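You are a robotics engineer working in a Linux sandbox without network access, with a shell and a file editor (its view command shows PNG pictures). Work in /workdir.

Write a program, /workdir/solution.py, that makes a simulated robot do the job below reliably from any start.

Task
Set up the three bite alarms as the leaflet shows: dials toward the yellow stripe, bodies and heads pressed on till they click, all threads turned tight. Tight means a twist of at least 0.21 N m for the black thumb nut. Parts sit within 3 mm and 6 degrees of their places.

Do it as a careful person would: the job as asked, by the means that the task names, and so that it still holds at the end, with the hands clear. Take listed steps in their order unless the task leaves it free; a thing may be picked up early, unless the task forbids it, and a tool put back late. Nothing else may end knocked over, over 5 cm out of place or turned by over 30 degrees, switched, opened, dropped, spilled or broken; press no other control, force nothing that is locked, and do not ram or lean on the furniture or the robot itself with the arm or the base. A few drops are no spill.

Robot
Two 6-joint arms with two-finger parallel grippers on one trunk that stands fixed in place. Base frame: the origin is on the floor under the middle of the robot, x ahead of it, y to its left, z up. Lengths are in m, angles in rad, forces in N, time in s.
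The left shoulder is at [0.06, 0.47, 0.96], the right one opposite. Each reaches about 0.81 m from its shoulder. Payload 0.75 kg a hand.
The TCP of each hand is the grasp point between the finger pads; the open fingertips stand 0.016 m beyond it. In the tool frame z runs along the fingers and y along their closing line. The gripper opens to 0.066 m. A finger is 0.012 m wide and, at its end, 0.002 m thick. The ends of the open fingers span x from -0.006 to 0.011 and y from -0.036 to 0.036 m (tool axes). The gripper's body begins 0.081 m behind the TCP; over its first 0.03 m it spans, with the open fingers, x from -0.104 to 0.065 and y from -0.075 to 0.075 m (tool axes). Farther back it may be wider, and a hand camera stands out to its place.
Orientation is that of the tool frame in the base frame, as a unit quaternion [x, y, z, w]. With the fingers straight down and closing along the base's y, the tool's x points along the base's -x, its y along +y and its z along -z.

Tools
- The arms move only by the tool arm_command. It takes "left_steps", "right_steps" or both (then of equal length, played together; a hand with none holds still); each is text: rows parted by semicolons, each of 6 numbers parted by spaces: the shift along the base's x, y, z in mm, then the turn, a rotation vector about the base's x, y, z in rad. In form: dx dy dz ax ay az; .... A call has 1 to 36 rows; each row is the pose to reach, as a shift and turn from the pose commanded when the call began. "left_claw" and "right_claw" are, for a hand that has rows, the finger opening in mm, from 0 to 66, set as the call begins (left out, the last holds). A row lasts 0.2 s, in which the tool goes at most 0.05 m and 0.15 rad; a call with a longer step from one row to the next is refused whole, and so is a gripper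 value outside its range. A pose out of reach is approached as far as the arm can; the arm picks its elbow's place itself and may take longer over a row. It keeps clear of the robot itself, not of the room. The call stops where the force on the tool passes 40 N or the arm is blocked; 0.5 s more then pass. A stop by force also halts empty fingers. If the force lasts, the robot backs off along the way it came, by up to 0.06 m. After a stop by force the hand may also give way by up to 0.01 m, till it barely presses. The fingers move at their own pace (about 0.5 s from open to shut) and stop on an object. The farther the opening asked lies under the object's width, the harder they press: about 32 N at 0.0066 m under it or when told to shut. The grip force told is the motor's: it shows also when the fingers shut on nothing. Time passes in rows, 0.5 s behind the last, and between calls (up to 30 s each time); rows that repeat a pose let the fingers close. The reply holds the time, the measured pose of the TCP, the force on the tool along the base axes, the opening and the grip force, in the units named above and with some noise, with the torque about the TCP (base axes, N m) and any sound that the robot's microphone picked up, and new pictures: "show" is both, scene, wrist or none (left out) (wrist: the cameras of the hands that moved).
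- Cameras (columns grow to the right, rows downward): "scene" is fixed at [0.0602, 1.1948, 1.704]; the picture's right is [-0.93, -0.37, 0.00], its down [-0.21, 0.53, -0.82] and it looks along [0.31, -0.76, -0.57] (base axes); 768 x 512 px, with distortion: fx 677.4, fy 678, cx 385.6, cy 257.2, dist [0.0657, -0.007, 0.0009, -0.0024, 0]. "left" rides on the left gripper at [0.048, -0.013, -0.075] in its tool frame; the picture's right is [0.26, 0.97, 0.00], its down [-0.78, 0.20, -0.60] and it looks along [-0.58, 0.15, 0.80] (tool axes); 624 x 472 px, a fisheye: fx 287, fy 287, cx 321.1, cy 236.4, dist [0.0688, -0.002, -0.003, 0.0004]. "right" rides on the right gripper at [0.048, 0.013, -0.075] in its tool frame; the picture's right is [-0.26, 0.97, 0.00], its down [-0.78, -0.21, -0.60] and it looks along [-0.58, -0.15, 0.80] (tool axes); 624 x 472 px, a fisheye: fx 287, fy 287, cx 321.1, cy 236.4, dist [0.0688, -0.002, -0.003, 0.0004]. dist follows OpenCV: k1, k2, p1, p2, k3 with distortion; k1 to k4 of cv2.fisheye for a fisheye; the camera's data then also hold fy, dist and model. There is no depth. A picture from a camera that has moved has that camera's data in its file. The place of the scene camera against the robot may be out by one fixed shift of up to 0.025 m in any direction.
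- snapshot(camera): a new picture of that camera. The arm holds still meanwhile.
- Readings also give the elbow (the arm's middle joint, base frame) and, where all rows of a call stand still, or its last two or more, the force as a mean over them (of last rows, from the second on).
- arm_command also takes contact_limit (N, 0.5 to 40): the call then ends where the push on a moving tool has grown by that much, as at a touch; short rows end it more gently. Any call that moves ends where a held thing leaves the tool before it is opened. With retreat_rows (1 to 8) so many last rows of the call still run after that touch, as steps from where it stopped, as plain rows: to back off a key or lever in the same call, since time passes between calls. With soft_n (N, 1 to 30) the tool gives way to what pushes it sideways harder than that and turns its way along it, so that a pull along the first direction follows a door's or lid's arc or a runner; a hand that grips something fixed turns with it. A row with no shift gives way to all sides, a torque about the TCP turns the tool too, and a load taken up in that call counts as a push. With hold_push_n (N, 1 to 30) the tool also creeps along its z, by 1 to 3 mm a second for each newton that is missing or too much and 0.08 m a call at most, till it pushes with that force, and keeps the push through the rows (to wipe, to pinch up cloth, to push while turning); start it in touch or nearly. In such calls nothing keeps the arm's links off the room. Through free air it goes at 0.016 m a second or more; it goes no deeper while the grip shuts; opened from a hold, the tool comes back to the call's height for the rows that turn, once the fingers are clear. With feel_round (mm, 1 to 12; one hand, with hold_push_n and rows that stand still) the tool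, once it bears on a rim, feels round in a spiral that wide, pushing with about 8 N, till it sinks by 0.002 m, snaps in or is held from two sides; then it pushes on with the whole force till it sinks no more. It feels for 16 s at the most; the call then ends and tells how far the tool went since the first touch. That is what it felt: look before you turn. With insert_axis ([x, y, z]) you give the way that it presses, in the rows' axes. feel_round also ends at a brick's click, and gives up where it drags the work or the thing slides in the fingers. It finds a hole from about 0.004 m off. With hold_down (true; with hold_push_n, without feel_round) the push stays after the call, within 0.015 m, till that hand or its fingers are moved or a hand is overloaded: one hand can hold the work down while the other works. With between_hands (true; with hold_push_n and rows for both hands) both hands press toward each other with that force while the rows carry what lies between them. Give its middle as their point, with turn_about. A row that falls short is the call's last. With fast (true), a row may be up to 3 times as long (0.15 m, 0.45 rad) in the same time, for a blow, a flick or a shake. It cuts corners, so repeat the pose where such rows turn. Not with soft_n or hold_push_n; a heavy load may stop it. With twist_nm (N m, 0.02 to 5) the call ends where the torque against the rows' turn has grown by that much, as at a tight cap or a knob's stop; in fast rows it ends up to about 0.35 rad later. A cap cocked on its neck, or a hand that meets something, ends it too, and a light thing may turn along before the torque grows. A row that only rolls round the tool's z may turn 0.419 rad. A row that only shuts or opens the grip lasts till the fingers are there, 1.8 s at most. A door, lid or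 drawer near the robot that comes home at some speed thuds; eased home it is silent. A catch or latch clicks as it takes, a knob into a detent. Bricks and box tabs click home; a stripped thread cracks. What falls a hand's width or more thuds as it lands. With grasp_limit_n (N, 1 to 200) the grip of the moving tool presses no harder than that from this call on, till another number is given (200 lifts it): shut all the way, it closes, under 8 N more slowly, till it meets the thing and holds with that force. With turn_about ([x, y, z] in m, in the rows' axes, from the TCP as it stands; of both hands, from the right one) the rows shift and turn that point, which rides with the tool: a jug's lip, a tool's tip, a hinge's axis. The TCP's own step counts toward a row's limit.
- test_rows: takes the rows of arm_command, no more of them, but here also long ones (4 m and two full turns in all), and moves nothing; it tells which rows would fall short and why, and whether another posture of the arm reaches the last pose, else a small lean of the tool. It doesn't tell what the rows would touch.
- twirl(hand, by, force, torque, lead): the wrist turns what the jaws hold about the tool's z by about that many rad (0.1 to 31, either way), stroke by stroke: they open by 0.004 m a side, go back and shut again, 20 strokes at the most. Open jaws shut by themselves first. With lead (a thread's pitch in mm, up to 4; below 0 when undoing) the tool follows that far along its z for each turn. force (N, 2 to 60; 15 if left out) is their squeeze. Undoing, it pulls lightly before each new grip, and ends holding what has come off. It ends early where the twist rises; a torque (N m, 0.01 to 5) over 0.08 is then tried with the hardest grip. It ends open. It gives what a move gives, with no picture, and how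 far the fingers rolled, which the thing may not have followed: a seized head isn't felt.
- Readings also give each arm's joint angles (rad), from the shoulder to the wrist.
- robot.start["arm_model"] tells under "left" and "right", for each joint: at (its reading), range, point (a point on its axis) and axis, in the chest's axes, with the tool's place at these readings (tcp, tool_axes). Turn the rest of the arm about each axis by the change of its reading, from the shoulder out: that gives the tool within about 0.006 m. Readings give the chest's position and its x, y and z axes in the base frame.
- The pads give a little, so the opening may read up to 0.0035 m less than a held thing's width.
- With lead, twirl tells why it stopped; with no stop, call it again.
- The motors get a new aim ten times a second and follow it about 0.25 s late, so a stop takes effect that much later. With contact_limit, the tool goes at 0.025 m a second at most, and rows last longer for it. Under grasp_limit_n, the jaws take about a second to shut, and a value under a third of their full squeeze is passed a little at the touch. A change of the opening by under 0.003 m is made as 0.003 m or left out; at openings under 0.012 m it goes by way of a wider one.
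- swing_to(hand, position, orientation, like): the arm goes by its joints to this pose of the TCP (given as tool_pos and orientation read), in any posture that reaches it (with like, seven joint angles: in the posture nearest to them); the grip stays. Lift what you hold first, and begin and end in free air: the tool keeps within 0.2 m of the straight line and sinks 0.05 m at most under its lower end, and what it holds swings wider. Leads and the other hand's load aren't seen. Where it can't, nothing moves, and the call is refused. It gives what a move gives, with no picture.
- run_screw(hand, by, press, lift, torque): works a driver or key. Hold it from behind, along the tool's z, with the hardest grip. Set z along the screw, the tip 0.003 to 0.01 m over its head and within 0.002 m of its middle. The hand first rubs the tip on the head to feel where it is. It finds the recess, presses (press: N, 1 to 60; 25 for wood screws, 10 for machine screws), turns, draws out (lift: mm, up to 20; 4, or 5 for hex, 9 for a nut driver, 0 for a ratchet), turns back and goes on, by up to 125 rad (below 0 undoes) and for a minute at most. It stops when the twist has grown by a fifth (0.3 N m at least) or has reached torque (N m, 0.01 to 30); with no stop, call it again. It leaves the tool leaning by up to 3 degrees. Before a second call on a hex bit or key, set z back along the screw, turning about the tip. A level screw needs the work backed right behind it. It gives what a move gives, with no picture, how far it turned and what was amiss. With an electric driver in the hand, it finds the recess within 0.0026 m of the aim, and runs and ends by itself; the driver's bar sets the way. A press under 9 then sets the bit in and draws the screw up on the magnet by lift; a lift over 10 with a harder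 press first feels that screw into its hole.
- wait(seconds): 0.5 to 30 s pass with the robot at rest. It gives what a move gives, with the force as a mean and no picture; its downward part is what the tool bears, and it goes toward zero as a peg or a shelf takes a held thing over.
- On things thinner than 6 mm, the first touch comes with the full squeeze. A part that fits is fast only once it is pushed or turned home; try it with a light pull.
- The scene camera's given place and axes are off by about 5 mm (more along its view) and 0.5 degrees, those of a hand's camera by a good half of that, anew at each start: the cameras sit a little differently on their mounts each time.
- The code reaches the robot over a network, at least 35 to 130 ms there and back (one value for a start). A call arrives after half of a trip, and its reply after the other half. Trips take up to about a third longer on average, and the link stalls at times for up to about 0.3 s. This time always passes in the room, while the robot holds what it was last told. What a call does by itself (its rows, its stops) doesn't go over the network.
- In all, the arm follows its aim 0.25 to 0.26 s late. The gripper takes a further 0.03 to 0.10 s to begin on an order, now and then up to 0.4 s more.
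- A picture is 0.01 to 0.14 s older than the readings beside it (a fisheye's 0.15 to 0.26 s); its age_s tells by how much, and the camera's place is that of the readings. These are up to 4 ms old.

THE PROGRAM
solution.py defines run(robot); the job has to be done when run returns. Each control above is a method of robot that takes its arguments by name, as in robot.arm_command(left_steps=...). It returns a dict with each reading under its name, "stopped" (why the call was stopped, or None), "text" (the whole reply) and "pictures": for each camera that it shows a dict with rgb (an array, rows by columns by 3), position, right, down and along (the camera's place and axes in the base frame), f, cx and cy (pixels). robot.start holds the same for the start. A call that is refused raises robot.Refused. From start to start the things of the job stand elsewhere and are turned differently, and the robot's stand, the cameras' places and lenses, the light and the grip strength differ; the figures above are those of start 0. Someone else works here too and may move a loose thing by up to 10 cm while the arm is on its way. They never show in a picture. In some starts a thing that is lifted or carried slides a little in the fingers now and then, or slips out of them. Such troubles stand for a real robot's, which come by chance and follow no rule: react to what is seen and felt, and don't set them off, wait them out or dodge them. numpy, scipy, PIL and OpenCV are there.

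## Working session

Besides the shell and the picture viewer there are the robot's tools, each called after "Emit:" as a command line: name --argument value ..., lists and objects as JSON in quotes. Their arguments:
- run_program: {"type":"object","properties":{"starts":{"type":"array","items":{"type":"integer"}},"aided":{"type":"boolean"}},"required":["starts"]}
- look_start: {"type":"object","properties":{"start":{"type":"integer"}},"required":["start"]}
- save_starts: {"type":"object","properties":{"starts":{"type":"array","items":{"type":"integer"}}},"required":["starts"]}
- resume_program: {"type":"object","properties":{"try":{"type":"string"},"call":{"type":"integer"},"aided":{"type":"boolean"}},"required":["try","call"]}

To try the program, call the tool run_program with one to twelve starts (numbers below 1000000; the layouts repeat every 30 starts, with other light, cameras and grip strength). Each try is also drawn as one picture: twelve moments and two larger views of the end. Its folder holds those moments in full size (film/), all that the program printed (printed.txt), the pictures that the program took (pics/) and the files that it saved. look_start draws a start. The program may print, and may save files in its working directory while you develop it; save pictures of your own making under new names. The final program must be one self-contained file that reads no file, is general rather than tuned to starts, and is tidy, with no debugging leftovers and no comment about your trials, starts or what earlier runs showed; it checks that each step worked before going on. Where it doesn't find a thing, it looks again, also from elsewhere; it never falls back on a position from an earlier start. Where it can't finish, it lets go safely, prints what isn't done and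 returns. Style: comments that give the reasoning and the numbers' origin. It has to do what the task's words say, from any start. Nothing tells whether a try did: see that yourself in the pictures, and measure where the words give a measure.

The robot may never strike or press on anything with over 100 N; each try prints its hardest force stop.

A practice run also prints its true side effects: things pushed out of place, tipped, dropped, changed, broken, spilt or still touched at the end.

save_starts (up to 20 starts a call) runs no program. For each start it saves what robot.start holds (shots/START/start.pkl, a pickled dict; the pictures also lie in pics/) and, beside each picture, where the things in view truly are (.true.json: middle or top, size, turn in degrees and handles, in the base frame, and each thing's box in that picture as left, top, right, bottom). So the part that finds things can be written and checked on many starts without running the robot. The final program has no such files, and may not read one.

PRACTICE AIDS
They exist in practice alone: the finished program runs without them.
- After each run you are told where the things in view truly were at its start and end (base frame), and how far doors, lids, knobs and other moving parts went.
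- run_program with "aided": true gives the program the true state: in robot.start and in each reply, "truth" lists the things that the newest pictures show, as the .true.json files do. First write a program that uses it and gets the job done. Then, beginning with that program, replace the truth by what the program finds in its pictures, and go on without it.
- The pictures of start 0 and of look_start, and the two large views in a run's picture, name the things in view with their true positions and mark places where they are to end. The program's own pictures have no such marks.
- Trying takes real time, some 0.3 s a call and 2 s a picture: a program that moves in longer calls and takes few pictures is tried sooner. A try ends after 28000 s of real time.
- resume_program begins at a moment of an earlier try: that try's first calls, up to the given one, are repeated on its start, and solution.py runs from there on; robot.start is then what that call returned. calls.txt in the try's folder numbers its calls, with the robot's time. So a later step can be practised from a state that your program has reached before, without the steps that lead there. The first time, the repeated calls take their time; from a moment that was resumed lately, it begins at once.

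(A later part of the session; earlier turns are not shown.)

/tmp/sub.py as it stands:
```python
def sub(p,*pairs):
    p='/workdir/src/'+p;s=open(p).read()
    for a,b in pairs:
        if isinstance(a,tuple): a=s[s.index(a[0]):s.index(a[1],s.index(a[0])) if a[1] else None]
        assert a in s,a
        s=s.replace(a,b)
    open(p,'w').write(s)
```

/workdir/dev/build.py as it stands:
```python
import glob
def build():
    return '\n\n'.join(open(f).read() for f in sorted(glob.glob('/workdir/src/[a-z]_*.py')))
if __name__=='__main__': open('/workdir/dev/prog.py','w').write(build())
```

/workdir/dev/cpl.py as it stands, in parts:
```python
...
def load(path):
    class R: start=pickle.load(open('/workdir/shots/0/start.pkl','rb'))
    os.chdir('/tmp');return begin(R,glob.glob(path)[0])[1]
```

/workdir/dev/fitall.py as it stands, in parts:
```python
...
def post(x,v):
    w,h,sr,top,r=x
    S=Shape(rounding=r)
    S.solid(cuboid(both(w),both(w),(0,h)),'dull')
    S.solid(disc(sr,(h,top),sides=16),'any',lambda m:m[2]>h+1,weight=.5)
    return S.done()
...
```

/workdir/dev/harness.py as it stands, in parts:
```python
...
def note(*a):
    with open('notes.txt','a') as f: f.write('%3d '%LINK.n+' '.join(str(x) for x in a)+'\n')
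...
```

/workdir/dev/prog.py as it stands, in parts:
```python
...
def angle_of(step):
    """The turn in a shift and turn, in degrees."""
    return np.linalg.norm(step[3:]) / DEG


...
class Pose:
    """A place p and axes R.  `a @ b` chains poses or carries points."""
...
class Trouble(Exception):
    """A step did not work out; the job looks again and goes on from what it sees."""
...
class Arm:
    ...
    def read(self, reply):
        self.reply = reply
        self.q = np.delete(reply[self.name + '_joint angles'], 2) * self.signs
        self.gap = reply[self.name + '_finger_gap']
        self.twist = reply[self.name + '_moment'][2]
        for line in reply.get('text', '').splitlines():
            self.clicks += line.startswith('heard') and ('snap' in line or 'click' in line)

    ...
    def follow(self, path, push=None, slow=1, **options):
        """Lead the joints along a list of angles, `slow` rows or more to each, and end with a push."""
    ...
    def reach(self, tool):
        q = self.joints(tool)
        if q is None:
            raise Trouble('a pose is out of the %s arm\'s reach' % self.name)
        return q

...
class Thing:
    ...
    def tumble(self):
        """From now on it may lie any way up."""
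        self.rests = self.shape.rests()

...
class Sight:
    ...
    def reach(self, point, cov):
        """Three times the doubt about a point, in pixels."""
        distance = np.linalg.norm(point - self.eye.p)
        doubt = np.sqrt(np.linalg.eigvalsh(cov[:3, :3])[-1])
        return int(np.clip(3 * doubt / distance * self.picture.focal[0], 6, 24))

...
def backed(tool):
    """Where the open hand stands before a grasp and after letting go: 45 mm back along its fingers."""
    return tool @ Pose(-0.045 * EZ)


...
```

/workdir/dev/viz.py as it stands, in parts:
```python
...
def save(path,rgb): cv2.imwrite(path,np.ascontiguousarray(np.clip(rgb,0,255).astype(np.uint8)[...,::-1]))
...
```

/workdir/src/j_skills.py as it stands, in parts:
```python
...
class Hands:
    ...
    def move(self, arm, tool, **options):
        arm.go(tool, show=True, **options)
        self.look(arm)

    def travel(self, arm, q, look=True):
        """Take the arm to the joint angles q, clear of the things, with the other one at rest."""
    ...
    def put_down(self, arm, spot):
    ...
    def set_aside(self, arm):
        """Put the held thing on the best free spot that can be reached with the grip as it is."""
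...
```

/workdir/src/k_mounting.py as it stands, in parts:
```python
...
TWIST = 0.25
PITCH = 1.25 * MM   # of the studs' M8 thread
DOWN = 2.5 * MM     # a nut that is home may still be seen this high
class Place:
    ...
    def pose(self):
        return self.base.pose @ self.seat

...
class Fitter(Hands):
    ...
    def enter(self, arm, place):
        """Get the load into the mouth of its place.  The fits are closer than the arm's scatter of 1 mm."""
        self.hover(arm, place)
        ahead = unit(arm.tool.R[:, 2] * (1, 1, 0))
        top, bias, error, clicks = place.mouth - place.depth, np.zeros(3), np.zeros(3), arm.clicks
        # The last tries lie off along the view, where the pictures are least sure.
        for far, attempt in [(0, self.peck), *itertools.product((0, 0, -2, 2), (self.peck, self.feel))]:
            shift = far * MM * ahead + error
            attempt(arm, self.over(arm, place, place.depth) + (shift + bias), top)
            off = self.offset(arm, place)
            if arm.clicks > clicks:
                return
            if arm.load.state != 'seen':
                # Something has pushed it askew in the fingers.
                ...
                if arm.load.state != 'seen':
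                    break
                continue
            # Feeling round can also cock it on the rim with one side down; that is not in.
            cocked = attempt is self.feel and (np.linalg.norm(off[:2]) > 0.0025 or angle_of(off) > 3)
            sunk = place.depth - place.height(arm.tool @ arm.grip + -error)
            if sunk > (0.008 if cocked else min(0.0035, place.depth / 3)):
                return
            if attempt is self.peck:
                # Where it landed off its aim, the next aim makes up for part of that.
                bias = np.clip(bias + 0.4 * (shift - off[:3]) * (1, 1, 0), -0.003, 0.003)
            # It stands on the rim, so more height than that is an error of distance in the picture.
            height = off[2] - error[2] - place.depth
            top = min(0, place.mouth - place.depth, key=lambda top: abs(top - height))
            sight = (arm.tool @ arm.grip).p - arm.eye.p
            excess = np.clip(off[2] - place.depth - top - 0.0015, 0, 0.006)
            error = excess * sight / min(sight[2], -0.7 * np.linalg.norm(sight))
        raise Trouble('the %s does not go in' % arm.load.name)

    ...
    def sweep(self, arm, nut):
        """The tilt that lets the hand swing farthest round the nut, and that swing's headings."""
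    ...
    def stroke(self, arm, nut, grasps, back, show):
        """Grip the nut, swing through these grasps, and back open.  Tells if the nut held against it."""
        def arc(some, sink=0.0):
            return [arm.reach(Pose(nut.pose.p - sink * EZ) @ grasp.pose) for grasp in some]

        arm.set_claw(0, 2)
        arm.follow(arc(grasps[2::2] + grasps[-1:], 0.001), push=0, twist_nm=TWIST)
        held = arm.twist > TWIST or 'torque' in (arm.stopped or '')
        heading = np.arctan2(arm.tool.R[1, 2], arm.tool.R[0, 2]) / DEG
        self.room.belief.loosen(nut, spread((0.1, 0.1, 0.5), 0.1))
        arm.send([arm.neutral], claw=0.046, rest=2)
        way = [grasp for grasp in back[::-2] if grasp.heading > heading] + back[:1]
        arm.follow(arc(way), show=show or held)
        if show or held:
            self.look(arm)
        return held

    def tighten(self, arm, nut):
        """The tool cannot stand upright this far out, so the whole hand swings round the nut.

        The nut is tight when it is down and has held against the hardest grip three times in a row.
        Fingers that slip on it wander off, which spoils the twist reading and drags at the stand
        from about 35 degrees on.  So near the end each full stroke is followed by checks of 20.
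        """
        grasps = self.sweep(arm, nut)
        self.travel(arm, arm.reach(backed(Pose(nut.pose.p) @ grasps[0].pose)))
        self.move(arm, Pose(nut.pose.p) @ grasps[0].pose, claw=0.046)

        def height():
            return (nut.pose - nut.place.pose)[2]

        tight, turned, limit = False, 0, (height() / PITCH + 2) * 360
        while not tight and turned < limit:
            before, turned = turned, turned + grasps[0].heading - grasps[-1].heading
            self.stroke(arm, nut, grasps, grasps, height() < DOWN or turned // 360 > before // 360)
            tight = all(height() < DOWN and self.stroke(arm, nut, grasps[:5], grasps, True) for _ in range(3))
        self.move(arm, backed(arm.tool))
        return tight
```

View /tmp/a.png

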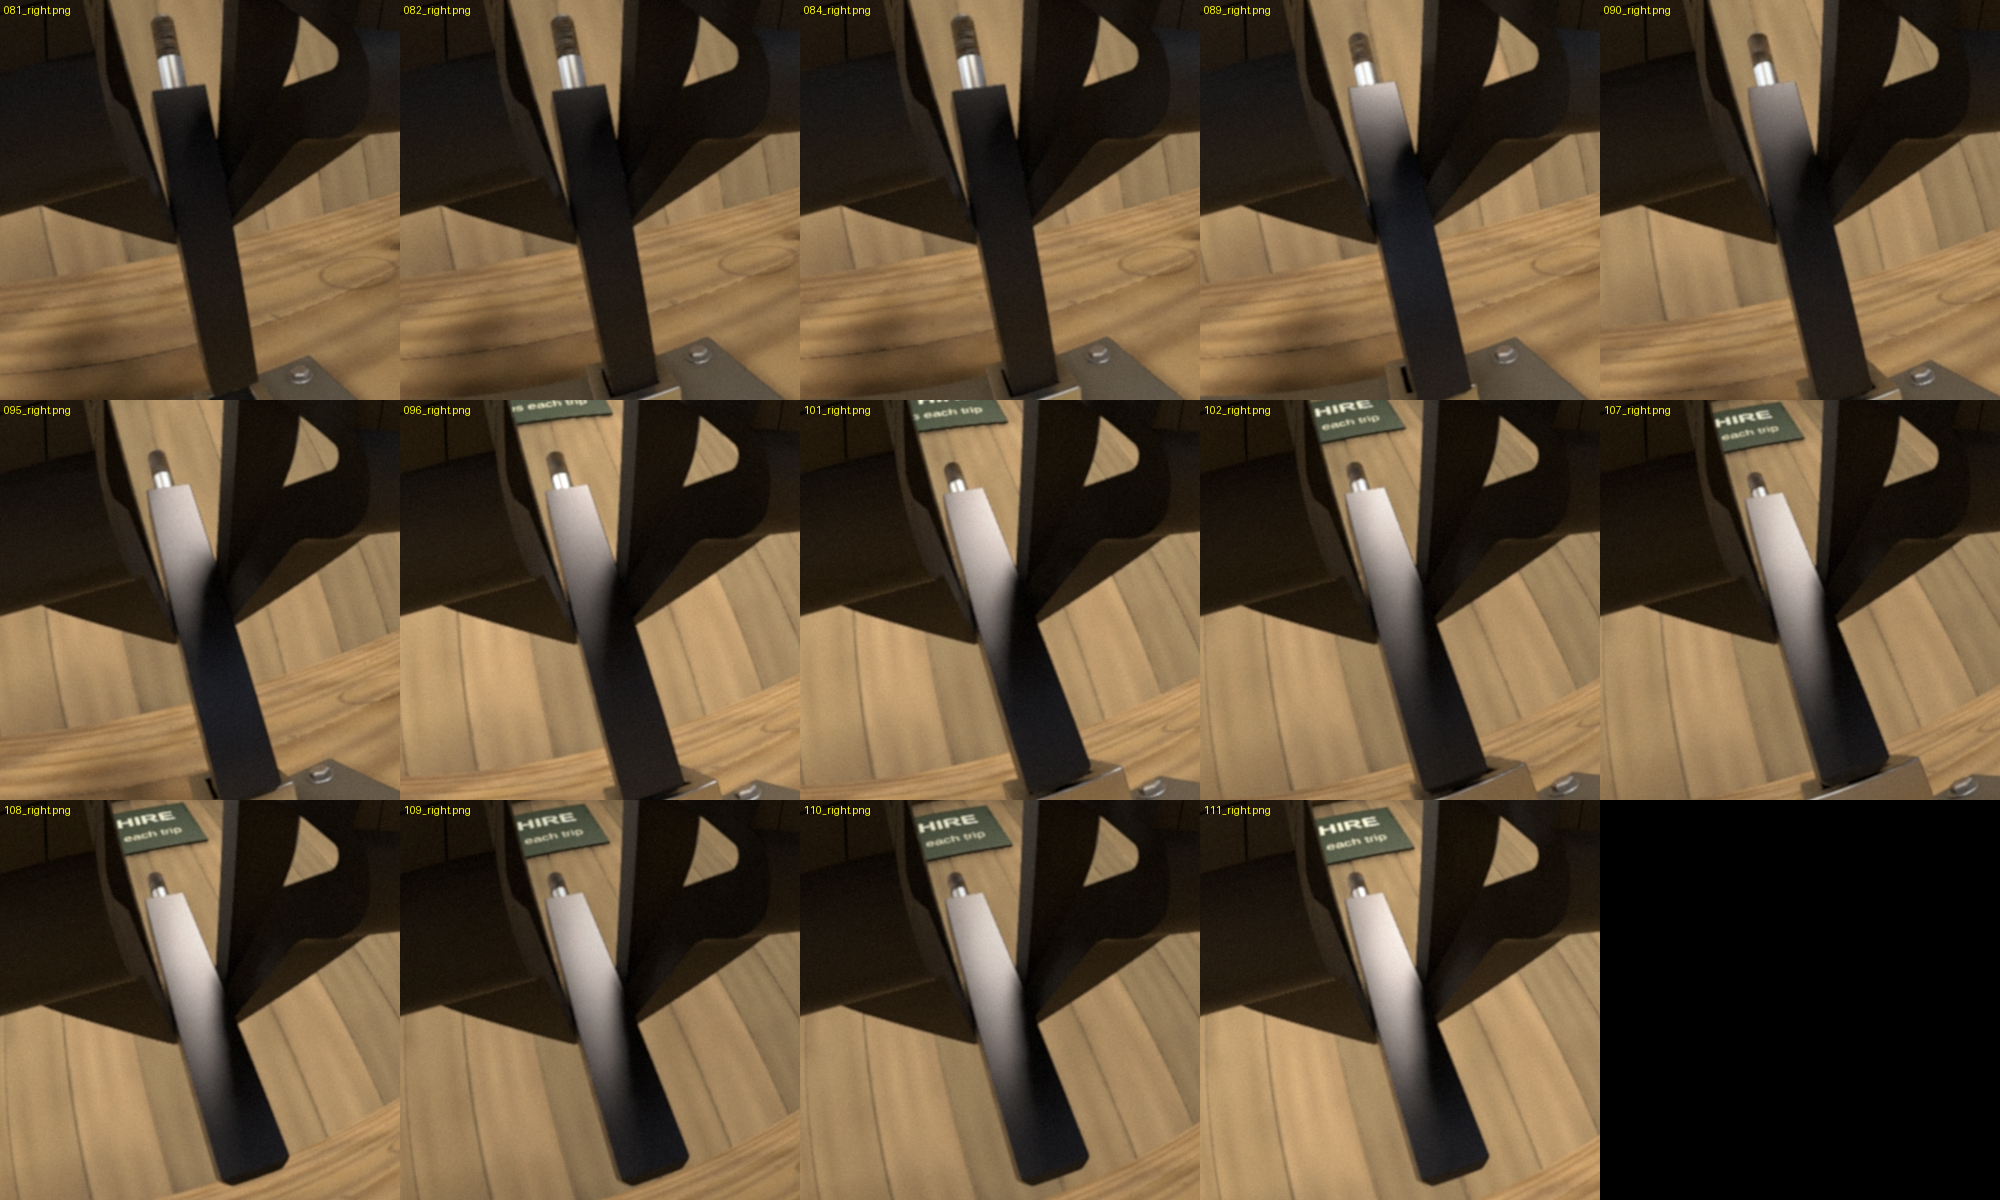

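```bash
cd /workdir; sed -n 14,62p src/g_room.py; sed -n 240,279p src/g_room.py; sed -n 1,110p src/h_looking.py | sed -n '/def see/,$p'
```

```text
PINCH = np.array([3, 0, 10]) * MM   # where the fingertips bear, in the tool frame
UPRIGHT = Pose()


class Thing:
    def __init__(self, name, shape, period=2 * np.pi, colour=None):
        self.name, self.shape, self.colour = name, shape, colour
        self.period = period   # the turn about its z after which it looks the same
        self.pose = None       # None while not found
        self.rests = [UPRIGHT]   # how it may stand on the table
        self.lookalikes = [Pose()]   # shifts and turns after which many of its edges still fit
        self.length = None     # of the part that is the same end for end, if there is one
        self.sightings = 0
        self.grasps, self.lift = [], 0.03   # ways to take it, and how far it then goes straight up
        self.rescues = []      # ways to take it when it has fallen over
        self.skews = ()        # degrees by which the fingers may turn it as they shut
        self.misses = collections.Counter()   # failed tries by arm and heading
        self.risk = 3          # the planner's cost for putting it down on the way
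        self.held = False
        self.place = None      # where it has been mounted
        self.state = None      # what the last picture told: 'seen', 'missed' or None (not in view)
        self.doubted = False   # whether a good view has missed it since it was last seen
        self.match = 0.0

    def correct(self, step):
        if self.pose:
            self.pose = self.pose + step

    def tumble(self):
        """From now on it may lie any way up."""
        self.rests = self.shape.rests()

    @property
    def tumbled(self):
        return len(self.rests) > 1

    def play(self, shift_mm, turn_deg):
        return standing(shift_mm, turn_deg) + FALLEN * self.tumbled

    def settled(self, pose):
        """The nearest pose in which it rests on the table."""
        rest = max(self.rests, key=lambda rest: rest.R[2] @ pose.R[2])
        return upright(*pose.p[:2], 0, (pose @ rest.inv).yaw) @ rest


class Belief:
    """One covariance over the arms' errors and the things' poses (a Kalman filter).

    Because they share it, a picture ties the hand to the things in it to a fraction of a
    def check_load(self, floor):
        """Refine how the held thing sits in the fingers.  It may have slid down as far as `floor`."""
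        arm, thing = self.arm, self.arm.load
        turned = np.kron(np.eye(2), arm.mount.R.T)

        def fitted(grip, cov):
            item = Item(thing.shape, arm.mount.inv @ grip, turned @ cov @ turned.T, True)
            fit(self.picture, [item] + self.screens(thing), self.eye, reach=12)
            return item

        item = first = fitted(arm.grip, arm.grip_cov)
        fall = max(((arm.tool @ arm.grip) @ thing.shape.cloud)[:, 2].min() - floor, 0)
        usual = max(thing.match, 0.6)
        if fall > 0.008 or item.match < 0.8 * usual:
            like, hidden = likeness(self.picture.rgb), self.cover(self.hand)
            layers = [(np.where(hidden, 0, like[..., paints].max(-1) - 0.5), corners)
                      for paints, corners in thing.shape.blobs]
            area = self.mask(first.pose @ corners for _, corners in layers).sum() + 2000

            def worth(rival):
                """Upright edges fit anywhere along a slide: level ones and the paint covered count apart."""
                paint = sum(layer[self.mask([rival.pose @ corners])].sum() for layer, corners in layers)
                return ((rival.match + rival.rungs) / 2 + 3.5 * max(paint, 0) / area
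                        - 0.008 * angle_of(rival.pose - first.pose) - 9 * (rival.seen < 10))

            down = unit(-arm.tool.R[2] * (1, 0, 1))
            slides = np.arange(-0.012, min(fall, 0.04) + 0.003, 0.004)
            best = max((fitted(arm.grip + down * slide, BETWEEN_PADS) for slide in slides), key=worth)
            if best.match < 0.85 * usual:
                swung = [Pose(PINCH, about_y(swing * DEG)) @ Pose(-PINCH) @ arm.mount @ best.pose
                         for swing in (-24, -16, -8, 8, 16, 24)]
                best = max([best] + [fitted(grip, BETWEEN_PADS) for grip in swung], key=worth)
            item = best if worth(best) > worth(first) + 0.1 else first
        thing.match = item.match
        thing.state = 'seen' if item.seen > 10 and item.match > 0.3 else 'missed'
        if thing.state == 'seen':
            arm.grip, arm.grip_cov = arm.mount @ item.pose, turned.T @ item.cov @ turned

    # -- finding things anew

    def see(self, arm, floor=0.0):
        """Take in the picture of the arm's last call, and search it for the things gone astray."""
        sight = self.sight = Sight(self, arm, arm.picture)
        self.belief.moved(arm)
        if arm.load:
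            sight.check_load(floor)
        known = [thing for thing in self.things if thing.pose and not thing.held]
        marks = [thing for thing in known if not thing.doubted and sight.near(thing)]
        if len(marks) > 1 and min(map(sight.doubt, marks)) > 0.007:
            sight.orient(marks)
        for thing in known:
            sight.check(thing)
            if thing is self.plate and thing.state == 'missed':
                # The plate does not move, so it may be the arm that has lost its bearings.
                sight.orient([thing] + [mark for mark in marks if mark.place])
                sight.check(thing)
        sight.search(self.astray())
        if not self.block.pose and all(post.pose for post in self.posts):
            self.place_block()
```

```bash
cd /workdir; cat > /tmp/w/ent.py <<'E'
import re,glob,collections
T=collections.defaultdict(collections.Counter);post=[]
for f in sorted(glob.glob('runs/02[1-9]_*/notes.txt')+glob.glob('runs/03*/notes.txt')):
    for sec in re.split(r'\n\s*\d+ == ',open(f).read())[1:]:
        kind=sec.split(' clock')[0].split()[-1]
        for part in sec.split(' take ')[1:]:
            E=re.findall(r'enter (\w+) \[(.*?)\].*?(TRUE \[.*?\])?(?: err.*)?\n',part)
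            if not E: continue
            T[kind][len(E) if 'does not go in' not in part else 'fail']+=1
            if kind=='post' and len(E)>2: post.append((f[5:-10],[(a[0],round(float(b.split()[2])),round(float(b.split()[4]))) for a,b,c in E]))
for k,v in T.items(): print(k,sorted(v.items(),key=str))
for p in post: print(*p)
E
python /tmp/w/ent.py; sed -n '/^def free_spots/,/^def plan(/p' src/i_planning.py; grep -n "def from_above" -A6 src/*.py; grep -n "def cost" -A22 src/i_planning.py
```

```text
post [('fail', 3), (1, 29), (2, 2), (3, 12), (5, 7), (8, 1)]
bar [(1, 21), (2, 1)]
nut [(1, 38), (2, 1), (3, 1)]
body [(1, 24), (2, 4), (3, 2)]
battery [(1, 14), (2, 8), (3, 5), (4, 2)]
head [(1, 11), (2, 8), (3, 6), (4, 1), (5, 3)]
026_start20 [('p', 31, -1), ('p', 33, 0), ('f', 30, -1), ('p', 29, 0), ('f', 13, -3)]
026_start21 [('p', 34, 0), ('p', 34, -2), ('f', 28, 11), ('p', 29, -2), ('f', 26, 6)]
026_start22 [('p', 31, 0), ('p', 30, 0), ('f', 0, -2)]
026_start23 [('p', 31, 0), ('p', 30, 0), ('f', 0, -2)]
026_start25 [('p', 31, 0), ('p', 32, 0), ('f', 15, -2)]
026_start28 [('p', 31, 0), ('p', 32, -1), ('f', 7, -2)]
028_start27 [('p', 34, -1), ('p', 35, -1), ('f', 34, -1), ('p', 34, 1), ('f', 0, 0)]
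028_start27 [('p', 34, 0), ('p', 32, -1), ('f', 34, -2), ('p', 34, 0), ('f', 0, 2)]
028_start57 [('p', 30, 0), ('p', 30, 0), ('f', 32, 0), ('p', 32, -1), ('f', 30, -2), ('p', 30, 1), ('f', 29, -1), ('p', 29, 1), ('f', 27, 0)]
028_start57 [('p', 31, -1), ('p', 30, 0), ('f', 0, -2)]
028_start87 [('p', 31, 0), ('p', 31, 0), ('f', -1, 0)]
028_start87 [('p', 30, 0), ('p', 33, 0), ('f', 30, -1), ('p', 31, 0), ('f', 30, 0), ('p', 29, 0), ('f', 30, -2), ('p', 29, 0), ('f', 28, -1)]
028_start87 [('p', 31, 0), ('p', 31, 0), ('f', 31, -1), ('p', 32, 0), ('f', 29, -1), ('p', 29, 0), ('f', 26, -1), ('p', 25, 1)]
029_start27 [('p', 35, -1), ('p', 35, -1), ('f', 21, -2)]
032_start102 [('p', 31, 0), ('p', 32, 0), ('f', 16, -2)]
036_start102 [('p', 30, 0), ('p', 30, 0), ('f', 0, -1)]
036_start102 [('p', 31, 1), ('p', 32, 0), ('f', 0, -1)]
036_start12 [('p', 30, 1), ('p', 32, 0), ('f', 32, -1), ('p', 32, 0), ('f', 0, -2)]
036_start14 [('p', 30, 1), ('p', 32, 0), ('f', 32, 7), ('p', 32, 0), ('f', 0, -1)]
036_start21 [('p', 31, 0), ('p', 30, 0), ('f', 34, 10), ('p', 31, 0), ('f', 33, 10), ('p', 32, 0), ('f', 32, 2), ('p', 32, 0), ('f', 30, -2)]
036_start26 [('p', 30, 1), ('p', 29, -1), ('f', 30, -1), ('p', 31, 0), ('f', 24, -4)]
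036_start27 [('p', 30, 0), ('p', 31, 0), ('f', 1, -1)]
036_start29 [('p', 30, 0), ('p', 30, 0), ('f', 0, 1)]
def free_spots(points, thing, half_width, rest=UPRIGHT, yaws=(-25, 0, 25)):
    """Poses on the table in front of the stand, with room for the fingers around them."""
    rows = np.arange(0.025 - half_width, 0.03 + half_width, 0.05)
    rest = rest + (rest.R @ thing.shape.middle) * (-1, -1, 0)
    for x, y in itertools.product((0.33, 0.38, 0.43, 0.48), rows):
        if np.linalg.norm(points[:, :2] - (x, y), axis=1).min() > min(thing.shape.radius / 2, 0.02) + 0.03:
            for yaw in yaws:
                spot = upright(x, y, 0, yaw * DEG) @ rest
                if thing.shape.distance(spot.inv @ points) > 0.02:
                    yield spot


def best_at(spot, found, points, weight=1):
    """The option that costs least if its grasp must also serve at this spot."""
    return min(((weight * cost + Space(arm, points).cost(spot, grasp.pose, grasp.opening, 0.03), arm, grasp)
                for cost, arm, grasp in found), key=lambda option: option[0], default=(np.inf, None, None))


def cheapest(carries, thing):
    return min(carries, key=lambda carry: carry[0], default=(np.inf, thing, None, None, None))


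def plan(room, thing, places, rise):
src/i_planning.py:123:def from_above(tool):
src/i_planning.py-124-    """Whether the fingers point down more than level, and close about level."""
src/i_planning.py-125-    return tool.R[2, 2] < -0.25 and abs(tool.R[2, 1]) < 0.55
src/i_planning.py-126-
src/i_planning.py-127-
src/i_planning.py-128-def options(arms, points, thing, pose, rise, skew=0):
src/i_planning.py-129-    """(cost, arm, grasp) for each way to hold the thing at this pose, the cheapest first.
66:    def cost(self, pose, hold, opening, rise):
67-        """What it costs to take or leave a thing at `pose`, with a straight way `rise` above it."""
68-        tool = pose @ hold
69-        cost = self.strain(tool)
70-        if cost == np.inf:
71-            return cost
72-        cost = max(cost, self.strain(tool + rise * EZ))
73-        # The camera should see the thing's foot: the picture ends 0.8 rad from its middle.
74-        _, down, ahead = (tool @ self.arm.mount).inv @ (pose.p - 0.01 * EZ)
75-        cost += 4 * ramp(math.atan2(-down, ahead), 0.65, 0.95)
76-        # The leaflet stands behind the parts, so the hand had best not reach far past them.
77-        cost += 4 * ramp((tool @ hand(66).cloud)[:, 0].max(), 0.70, 0.76)
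78-        for where in (tool, backed(tool), tool + rise * EZ):
79-            if cost < np.inf:
80-                clearance = self.clearance(where, opening)
81-                cost += 2 * shortfall(clearance, 0.02) if clearance > 0.003 else np.inf
82-        return cost if self.strain(backed(tool)) < np.inf else np.inf
83-
84-    def route(self, goal, gap):
85-        """Joint angles to pass on the way to the angles `goal`, if possible 15 mm clear of everything."""
86-        arm = self.arm
87-        ends = [arm.tool, arm.tool_at(goal)]
88-        leeway = [self.clearance(end, gap, arm.load) for end in ends]
```

```bash
cd /workdir; PYTHONPATH=/tmp python - <<'E'
from sub import sub
sub('k_mounting.py',
('''        """Grip the nut, swing through these grasps, and back open.  Tells if the nut held against it."""
''','''        """Grip the nut, swing through these grasps, and back open.  Tells how surely it held (0 to 1)."""
'''),
('''        held = arm.twist > TWIST or 'torque' in (arm.stopped or '')
''','''        # A nut that stands fast may also drag the hand to a stop, but so might a collision.
        held = 1 if arm.twist > TWIST or 'torque' in (arm.stopped or '') else 0.5 * bool(arm.stopped)
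'''),
('''        arm.follow(arc(way), show=show or held)
        if show or held:
''','''        arm.follow(arc(way), show=show or held > 0)
        if show or held:
'''),
(('    def tighten(self, arm, nut):',None),'''    def tighten(self, arm, nut):
        """The tool cannot stand upright this far out, so the whole hand swings round the nut.

        The nut is tight when it is down, sinks no more, and has held three times against the hardest
        grip, which slips at about 0.4 N m.  Fingers that slip wander off and drag at the stand from
        about 35 degrees on, so the strokes after a hold are of 20.
        """
        grasps = self.sweep(arm, nut)
        self.travel(arm, arm.reach(backed(Pose(nut.pose.p) @ grasps[0].pose)))
        self.move(arm, Pose(nut.pose.p) @ grasps[0].pose, claw=0.046)
        height = (nut.pose - nut.place.pose)[2]
        holds, held, tight, turned, limit = [], 0, False, 0, (height / PITCH + 2) * 360
        while turned < limit and not tight:
            some = grasps[:5] if held else grasps
            before, turned = turned, turned + some[0].heading - some[-1].heading
            held = self.stroke(arm, nut, some, grasps, height < DOWN or turned // 360 > before // 360)
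            height = (nut.pose - nut.place.pose)[2]
            holds.append((height, held * (height < DOWN)))
            tight = sum(surety for then, surety in holds if then - height < PITCH / 2) >= 3
        self.move(arm, backed(arm.tool))
        return tight
'''),
('''        # The last tries lie off along the view''','''        grip = arm.grip
        # The last tries lie off along the view'''),
('''                return
            if attempt is self.peck:
''','''                return
            if angle_of(arm.grip - grip) > 20:
                break   # turned this far in the fingers, it needs a new grip
            if attempt is self.peck:
'''))
sub('j_skills.py',
('''        if cost == np.inf:
            raise Trouble('no room to put the %s down' % thing.name)
        self.put_down(arm, spot)''','''        if cost < np.inf:
            self.put_down(arm, spot)
        elif not thing.tumbled:
            thing.tumble()   # it cannot be stood up like this, but perhaps laid down
            self.set_aside(arm)
        else:
            raise Trouble('no room to put the %s down' % thing.name)'''))
E
grep -n "def rests" -A16 src/b_shape.py; cat runs/036_start21/pics/081_right.json | head -c 900; echo; grep -n "data\[\|picture\[" src/*.py; ls runs/036_start21 | head -20; ls shots | head -40 | tr '\n' ' '
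```

```text
88:    def rests(self):
89-        """The poses in which it can lie on the table: on its foot, its four sides and its top."""
90-        tips = [0 * EX, EX, -EX, EY, -EY, 2 * EY]
91-        return [Pose(-(self.cloud @ R[2]).min() * EZ, R) for R in (turn(tip * np.pi / 2) for tip in tips)]
92-
93-    def contour(self, view):
94-        """Where the rounded edges show, seen along `view`: at the outline, else in the bend's middle."""
95-        both_ways = self.first + self.second
96-        outline = unit(np.cross(view, self.along))
97-        outline *= np.sign((outline * both_ways).sum(1))[:, None]
98-        inner = np.minimum((view * self.first).sum(1), (view * self.second).sum(1)) > 0
99-        axis = -2 * both_ways / ((both_ways ** 2).sum(1, keepdims=True) + 1e-6)
100-        return self.points + self.radii * (axis + np.where(inner[:, None], unit(both_ways), outline))
101-
102-    def distance(self, points):
103-        """The least distance of the points from the solids (a little less near corners)."""
104-        return min((points @ planes[:, :3].T + planes[:, 3]).max(1).min() for planes in self.solids)
{"position": [0.4968, 0.0032, 0.8694], "right": [0.1538, 0.9697, 0.1898], "down": [-0.0628, -0.1821, 0.9813], "along": [0.986, -0.1629, 0.0329], "f": 287.0, "cx": 321.1, "cy": 236.4, "fy": 287.0, "dist": [0.0688, -0.002, -0.003, 0.0004], "model": "fisheye", "age_s": 0.25}
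src/d_vision.py:42:        self.rgb = cv2.GaussianBlur(data['rgb'].astype(np.float32), (0, 0), 0.6) * balance
src/d_vision.py:43:        self.focal = np.array([data['f'], data['fy']])
src/d_vision.py:44:        self.centre = np.array([data['cx'], data['cy']])
src/d_vision.py:45:        self.bend = np.r_[np.array(data['dist'])[::-1], 1.0]
src/h_looking.py:49:        r, g, b = np.moveaxis(data['rgb'].astype(float), -1, 0)
src/h_looking.py:51:        arm.balance = (WOOD / np.median(data['rgb'][wood], 0)).astype(np.float32)
src/h_looking.py:52:        axes = Rotation.from_matrix(np.array([data['right'], data['down'], data['along']]).T)
src/h_looking.py:55:        told = Pose(data['position'], axes.as_matrix()).inv @ tool
calls.txt
cp_013_survey.pkl
cp_032_making_way.pkl
cp_052_left_post.pkl
film
film.png
log.pkl
notes.txt
pics
printed.txt
solution.py
0 1 10 11 12 13 14 15 16 17 18 19 2 20 21 22 23 24 25 26 27 28 29 3 4 5 6 7 8 9 
```

```bash
cd /workdir; cat > dev/replay.py <<'E'
"""Feeds the program a logged run's replies from a checkpoint up to a call, then the live robot."""
import pickle, glob, json, numpy as np, harness, prog
from PIL import Image
class Replay:
    def __init__(s,robot,run,first,last):
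        s.r=robot;s.start=robot.start;s.Refused=robot.Refused
        C=pickle.load(open(run+'/log.pkl','rb'))['calls']
        files=iter(sorted(f for f in glob.glob(run+'/pics/*.png') if '/000_' not in f))
        for c in C: c['files']={p:next(files) for p in c['pics']}
        s.q=[c for c in C if first<c['n']<=last]
    def __getattr__(s,name):
        def call(**k):
            if not s.q: return getattr(s.r,name)(**k)
            c=s.q.pop(0);assert c['name']==name,(c['n'],name)
            if c['k']!=k: harness.note('differs')
            return dict(c['r'],pictures={p:dict(json.load(open(f[:-3]+'json')),rgb=np.array(Image.open(f).convert('RGB'))) for p,f in c['files'].items()})
        return call
def main(robot,run,cp,last,until):
    run='/workdir/runs/'+run
    harness.main(Replay(robot,run,int(cp[3:6]),last),run+'/'+cp,until)
E
python dev/build.py; cat > solution.py <<'E'
import sys;sys.path.insert(0,'/workdir/dev')
import replay
def run(robot): replay.main(robot,'036_start21','cp_052_left_post.pkl',70,'bar')
E
```

```text
(no output)
```

Emit:
resume_program --try "036_start21" --call 70 --aided true

```text
start 21: the program ran to its end; ended at 472 s after 47 calls; force stops 0; side effects: none; picture: runs/037_start21/film.png
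truly, at the start (base frame, m): square post middle [0.61, -0.218, 0.81], turned -90.0 degrees; square post middle [0.61, -0.282, 0.81], turned -90.0 degrees; buzz bar middle [0.439, 0.004, 0.754], turned -109.0 degrees; alarm battery middle [0.42, -0.312, 0.764], turned -67.0 degrees; alarm battery middle [0.441, -0.389, 0.764], turned -112.0 degrees; alarm battery middle [0.715, -0.28, 0.764], turned -92.0 degrees; black thumb nut middle [0.578, -0.166, 0.748], turned -85.0 degrees; black thumb nut middle [0.504, -0.326, 0.748], turned -64.0 degrees; red alarm body middle [0.454, 0.364, 0.773], turned -107.0 degrees; red alarm head middle [0.499, 0.462, 0.77], turned -99.0 degrees; green alarm body middle [0.357, 0.453, 0.773], turned -74.0 degrees; green alarm head middle [0.578, 0.233, 0.77], turned -78.0 degrees; blue alarm body middle [0.477, 0.247, 0.773], turned -106.0 degrees; blue alarm head middle [0.548, 0.35, 0.77], turned -124.0 degrees
truly, at the end (base frame, m): square post middle [0.59, -0.02, 0.812], turned 1.0 degrees; square post middle [0.59, 0.12, 0.812], turned -1.0 degrees; buzz bar middle [0.439, 0.004, 0.754], turned -109.0 degrees; alarm battery middle [0.715, -0.28, 0.764], turned -92.0 degrees; black thumb nut middle [0.426, -0.253, 0.748], turned -110.0 degrees; black thumb nut middle [0.504, -0.326, 0.748], turned -64.0 degrees; red alarm body middle [0.454, 0.364, 0.773], turned -107.0 degrees; red alarm head middle [0.499, 0.462, 0.77], turned -99.0 degrees; green alarm body middle [0.357, 0.453, 0.773], turned -74.0 degrees; green alarm head middle [0.373, 0.248, 0.77], turned -65.0 degrees; blue alarm body middle [0.477, 0.247, 0.773], turned -106.0 degrees; blue alarm head middle [0.548, 0.35, 0.77], turned -124.0 degrees
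right post: the post does not go in
right post: the post is not where it was
right post: the post is not where it was
right post: the post is not where it was
```

```bash
cd /workdir; cp runs/030_start120/solution.py solution.py; awk '$1>=70' runs/037_start21/notes.txt | cut -c1-190; grep -c differs runs/037_start21/notes.txt
```

```text
 70   SLID [-3.1  0.  -1.4  0.3 11.9  0.1] gap 15.0 seen 0.51
 70   enter feel [-11.4  -0.7  33.2   0.5  10.1  -0.1] F [-6.4 -8.9 -0.3] m0.51 base seen 0.81 TRUE [-1. -1. 33.] err [ 1. -0. -1.] t11
 70 PRINT right post: the post does not go in
 71   SLID [37.5 -1.1 12.2  0.9 -0.7 -0. ] gap 15.0 seen 0.51
 77   put [ 330. -164.    8.] [ 2.3  0.5 -1.9  0.  -0.5  2. ] seen 0.56
 79 FOUND post [335. -89.   6.] up [ 0.1 -1.  -0.1] z [ 0.  -1.  -0.1] m0.53 seen False ([0.327, -0.063, 0.748], 92.0, 90)
 79 take post right -90 -70 85 [332. -25.  10.]
 80 PRINT right post: the post is not where it was
 83 FOUND post [331. -89.   6.] up [-0.  1. -0.] z [ 0. -1. -0.] m0.52 seen False ([0.327, -0.063, 0.748], 92.0, 90)
 83 take post right 90 -70 85 [329. -25.   7.]
 84 PRINT right post: the post is not where it was
 87 FOUND post [335. -89.   6.] up [-1.  -0.1 -0.1] z [ 0.  -1.  -0.1] m0.54 seen False ([0.327, -0.063, 0.748], 92.0, 90)
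 87 take post right 180 -70 85 [333. -25.   9.]
 88 PRINT right post: the post is not where it was
 91 FOUND post [333. -61.   8.] up [-1.   0.1  0. ] z [-0.  1.  0.] m0.57 seen False ([0.327, -0.063, 0.748], 92.0, 90)
 91 take post left 180 -60 85 [ 335. -125.    6.]
 97   SLID [ 1.8  0.1 -2.8  0.3  0.5 -0.3] gap 15.0 seen 0.77
 97   took gap 15.0 [ 3.4  0.2  2.2  0.3  0.4 -0.3] m0.77
101   put [330.  -0.   0.] [-0.2  1.7  0.2 -0.4  0.1 -1.3] seen 0.88
105 FOUND post [332.   1.  62.] up [0. 0. 1.] z [ 0. -0.  1.] m0.85 seen False ([0.328, 0.001, 0.804], 91.0, 0)
105 take post right 0 55 60 [331.   2.  -2.]
111   took gap 15.0 [-1.2 -0.3  0.8  0.6  0.5  1.7] m0.78
112   SLID [ 2.9  0.7 -2.   1.5 -0.7  0.8] gap 15.0 seen 0.80
113   enter peck [ 0.3 -0.3 26.2  1.2  0.4  0.9] F [1.  0.  5.4] m0.80 base seen 0.71 TRUE [-1. -1. 26.] err [ 2. -1.  0.] t1
114   seat [ 1.2 -0.5  0.3  0.5 -1.  -1. ] F [-2.1 -6.3 10.3] m0.82 base seen 0.71 TRUE [-1. -1.  0.] err [ 1. -0.  0.] t1
115   seat [ 1.5 -0.8 -0.1 -0.1 -0.7 -0.6] F [ 0.6  0.2 16.7] m0.85 base seen 0.68 TRUE [0. 0. 0.] err [ 1. -1. -0.] t1
117   left [ 0.2 -0.4 -0.6  0.1  1.  -0.1] seen 0.89
117 == end clock 472 real 391 wait 158
0
```

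View /workdir/runs/037_start21/film.png

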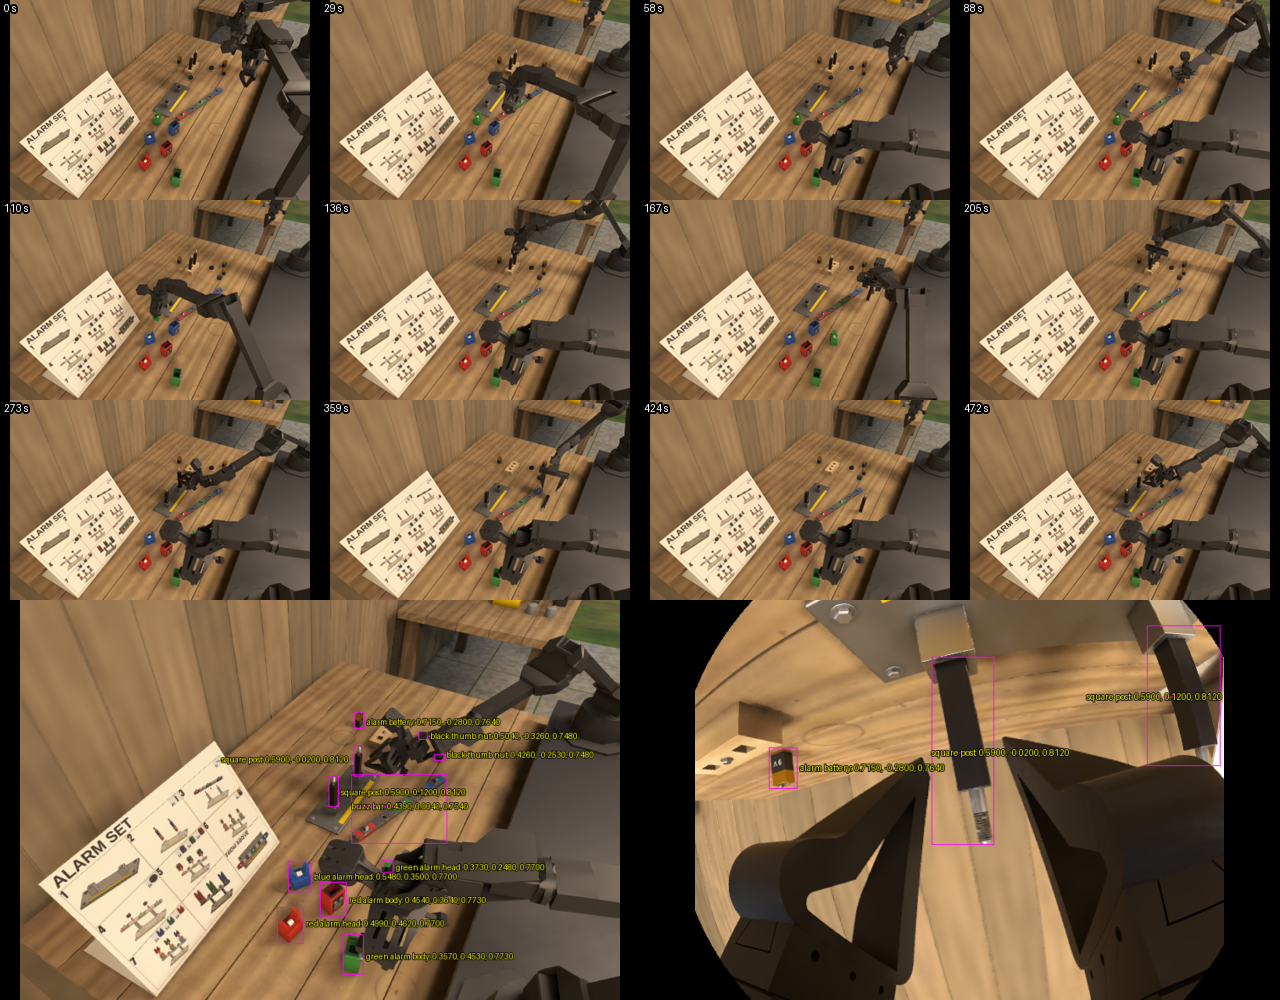

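```bash
cd /workdir; sed -n '/def weigh/,/^def within_reach/p' src/g_room.py; grep -n -i "post" src/c_things.py src/h_looking.py; sed -n '/^def post/,/^def /p' src/c_things.py; ls runs/037_start21/pics | grep png | head -30 | tr '\n' ' '
```

```text
    def weigh(self, thing, pose, score, witness):
        """Fit a guess's edges; its worth is 0 unless both edges and paints agree."""
        sway = self.arm.sway(pose.p)
        slot = self.room.belief.slots[self.arm]
        item = self.try_pose(thing, pose, sway @ self.room.belief.cov[slot, slot] @ sway.T
                             + thing.play(10, 10), 6)
        if item.match * score < thing.shape.merit or item.seen < 12:
            return 0
        items = [item, witness.try_pose(thing, item.pose, spread(2, 1.5), 8)] if witness else [item]
        return score * sum(item.support for item in items)

    def which_end(self, thing, witness):
        """Which way round a fallen post or nut lies; only its stud or its boss tells."""
        def worth(pose):
            first = self.try_pose(thing, pose, thing.play(5, 5), 8)
            items = first, witness.try_pose(thing, first.pose, spread(2, 1.5), 8)
            # A wrong guess often fits as well, but some millimetres into the table or over it.
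            return sum(item.support - ((item.pose - pose)[2] / 0.002) ** 2 for item in items)

        flipped = thing.pose @ Pose(thing.length * EZ, turn(np.pi * EX))
        return max(thing.settled(thing.pose), thing.settled(flipped), key=worth)

    def accept(self, thing, pose):
        if thing.shape.radius < 0.1 and pose.lean < 0.1:
            # Of two ways round that look alike, take the one that faces the robot.
            pose = upright(*pose.p, wrap(pose.yaw, np.pi))
        before, thing.pose, thing.sightings = thing.pose, pose, 0
        self.room.belief.assume(thing, thing.play(20, 10))
        self.check(thing)
        if thing.state != 'seen':
            thing.pose, thing.doubted = before, True
        return thing.state == 'seen'


def within_reach(point):
src/c_things.py:6:POSTS_Y = (70, -70)                                   # sockets, and holes in the bar
src/c_things.py:65:    for y in POSTS_Y:
src/c_things.py:73:def post_shape():
src/c_things.py:86:    """The wooden stand that the posts come in."""
src/c_things.py:100:    for y in POSTS_Y:
src/h_looking.py:7:        post, nut, battery = post_shape(), nut_shape(), battery_shape()
src/h_looking.py:10:        self.posts = [Thing('post', post, np.pi / 2) for _ in POSTS_Y]
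src/h_looking.py:11:        self.nuts = [Thing('nut', nut, 0.1) for _ in POSTS_Y]
src/h_looking.py:16:                       *self.posts, *self.batteries, *self.nuts]
src/h_looking.py:20:                (self.posts, (60, 85), dict.fromkeys(square, 16)),
src/h_looking.py:31:        for thing in self.posts:
src/h_looking.py:63:        """The block shows too little against the table; it lies under the two posts, square to them."""
src/h_looking.py:64:        a, b = sorted(self.posts, key=lambda post: post.pose.p[1])
src/h_looking.py:67:        for post in self.posts:
src/h_looking.py:68:            post.pose = Pose(post.pose.p, self.block.pose.R)
src/h_looking.py:69:            self.belief.loosen(post, spread(0.5, 1))
src/h_looking.py:78:        parts = [(self.posts[0], y, 8) for y in POSTS_Y] + [(self.bar, 0, 108)]
src/h_looking.py:109:        if not self.block.pose and all(post.pose for post in self.posts):
def post_shape():
    shape = Shape(rounding=0.3)
    # The lowest 24 mm count less, as the block hides them at first.
    shape.solid(cuboid(both(8), both(8), (0, 24)), 'dull', lambda m: m[2] < 23.9, weight=0.35)
    shape.solid(cuboid(both(8), both(8), (24, 100)), 'dull', lambda m: m[2] > 24.1)
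    shape.solid(disc(3.9, (100, 127), sides=16), 'any', lambda m: 101 < m[2] < 126, weight=0.5)
    for a, b in zip(*[np.roll(disc(3.1, [128], sides=8), k, 0) for k in (0, 1)]):
        shape.edge(a, b, (EZ, unit((a + b) * (1, 1, 0))), -unit((a + b) * (1, 1, 0)), ('any', 'any'), True)
    shape.blob(cuboid(both(8), both(8), (24, 100)), 'black')
    return shape.done()


def block_shape():
096_right.png 097_right.png 098_right.png 099_right.png 100_right.png 102_right.png 104_right.png 105_right.png 106_right.png 107_right.png 109_right.png 110_right.png 111_right.png 112_right.png 114_right.png 115_right.png 116_right.png 117_right.png 119_right.png 120_right.png 121_right.png 124_left.png 125_left.png 126_left.png 128_left.png 129_left.png 131_left.png 133_left.png 135_right.png 138_left.png 
```

```bash
cd /workdir; python - <<'E'
import glob,pickle,sys
sys.path.insert(0,'dev');import prog
from PIL import Image,ImageDraw
C=pickle.load(open('runs/037_start21/log.pkl','rb'))['calls']
files=iter(sorted(f for f in glob.glob('runs/037_start21/pics/*.png') if '/000_' not in f))
fs={c['n']:next(files) for c in C if c['n']>70 for p in c['pics']}
ns=[n for n in fs if 77<=n<=92][:12]
W,H=500,380
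S=Image.new('RGB',(W*4,H*3))
for i,n in enumerate(ns):
    im=Image.open(fs[n]).convert('RGB').rotate(180).crop((60,92,560,472));ImageDraw.Draw(im).text((4,4),'%d %s'%(n,fs[n].split('/')[-1]),fill=(255,255,0));S.paste(im,(W*(i%4),H*(i//4)))
S.save('/tmp/a.png')
E
```

```text
(no output)
```

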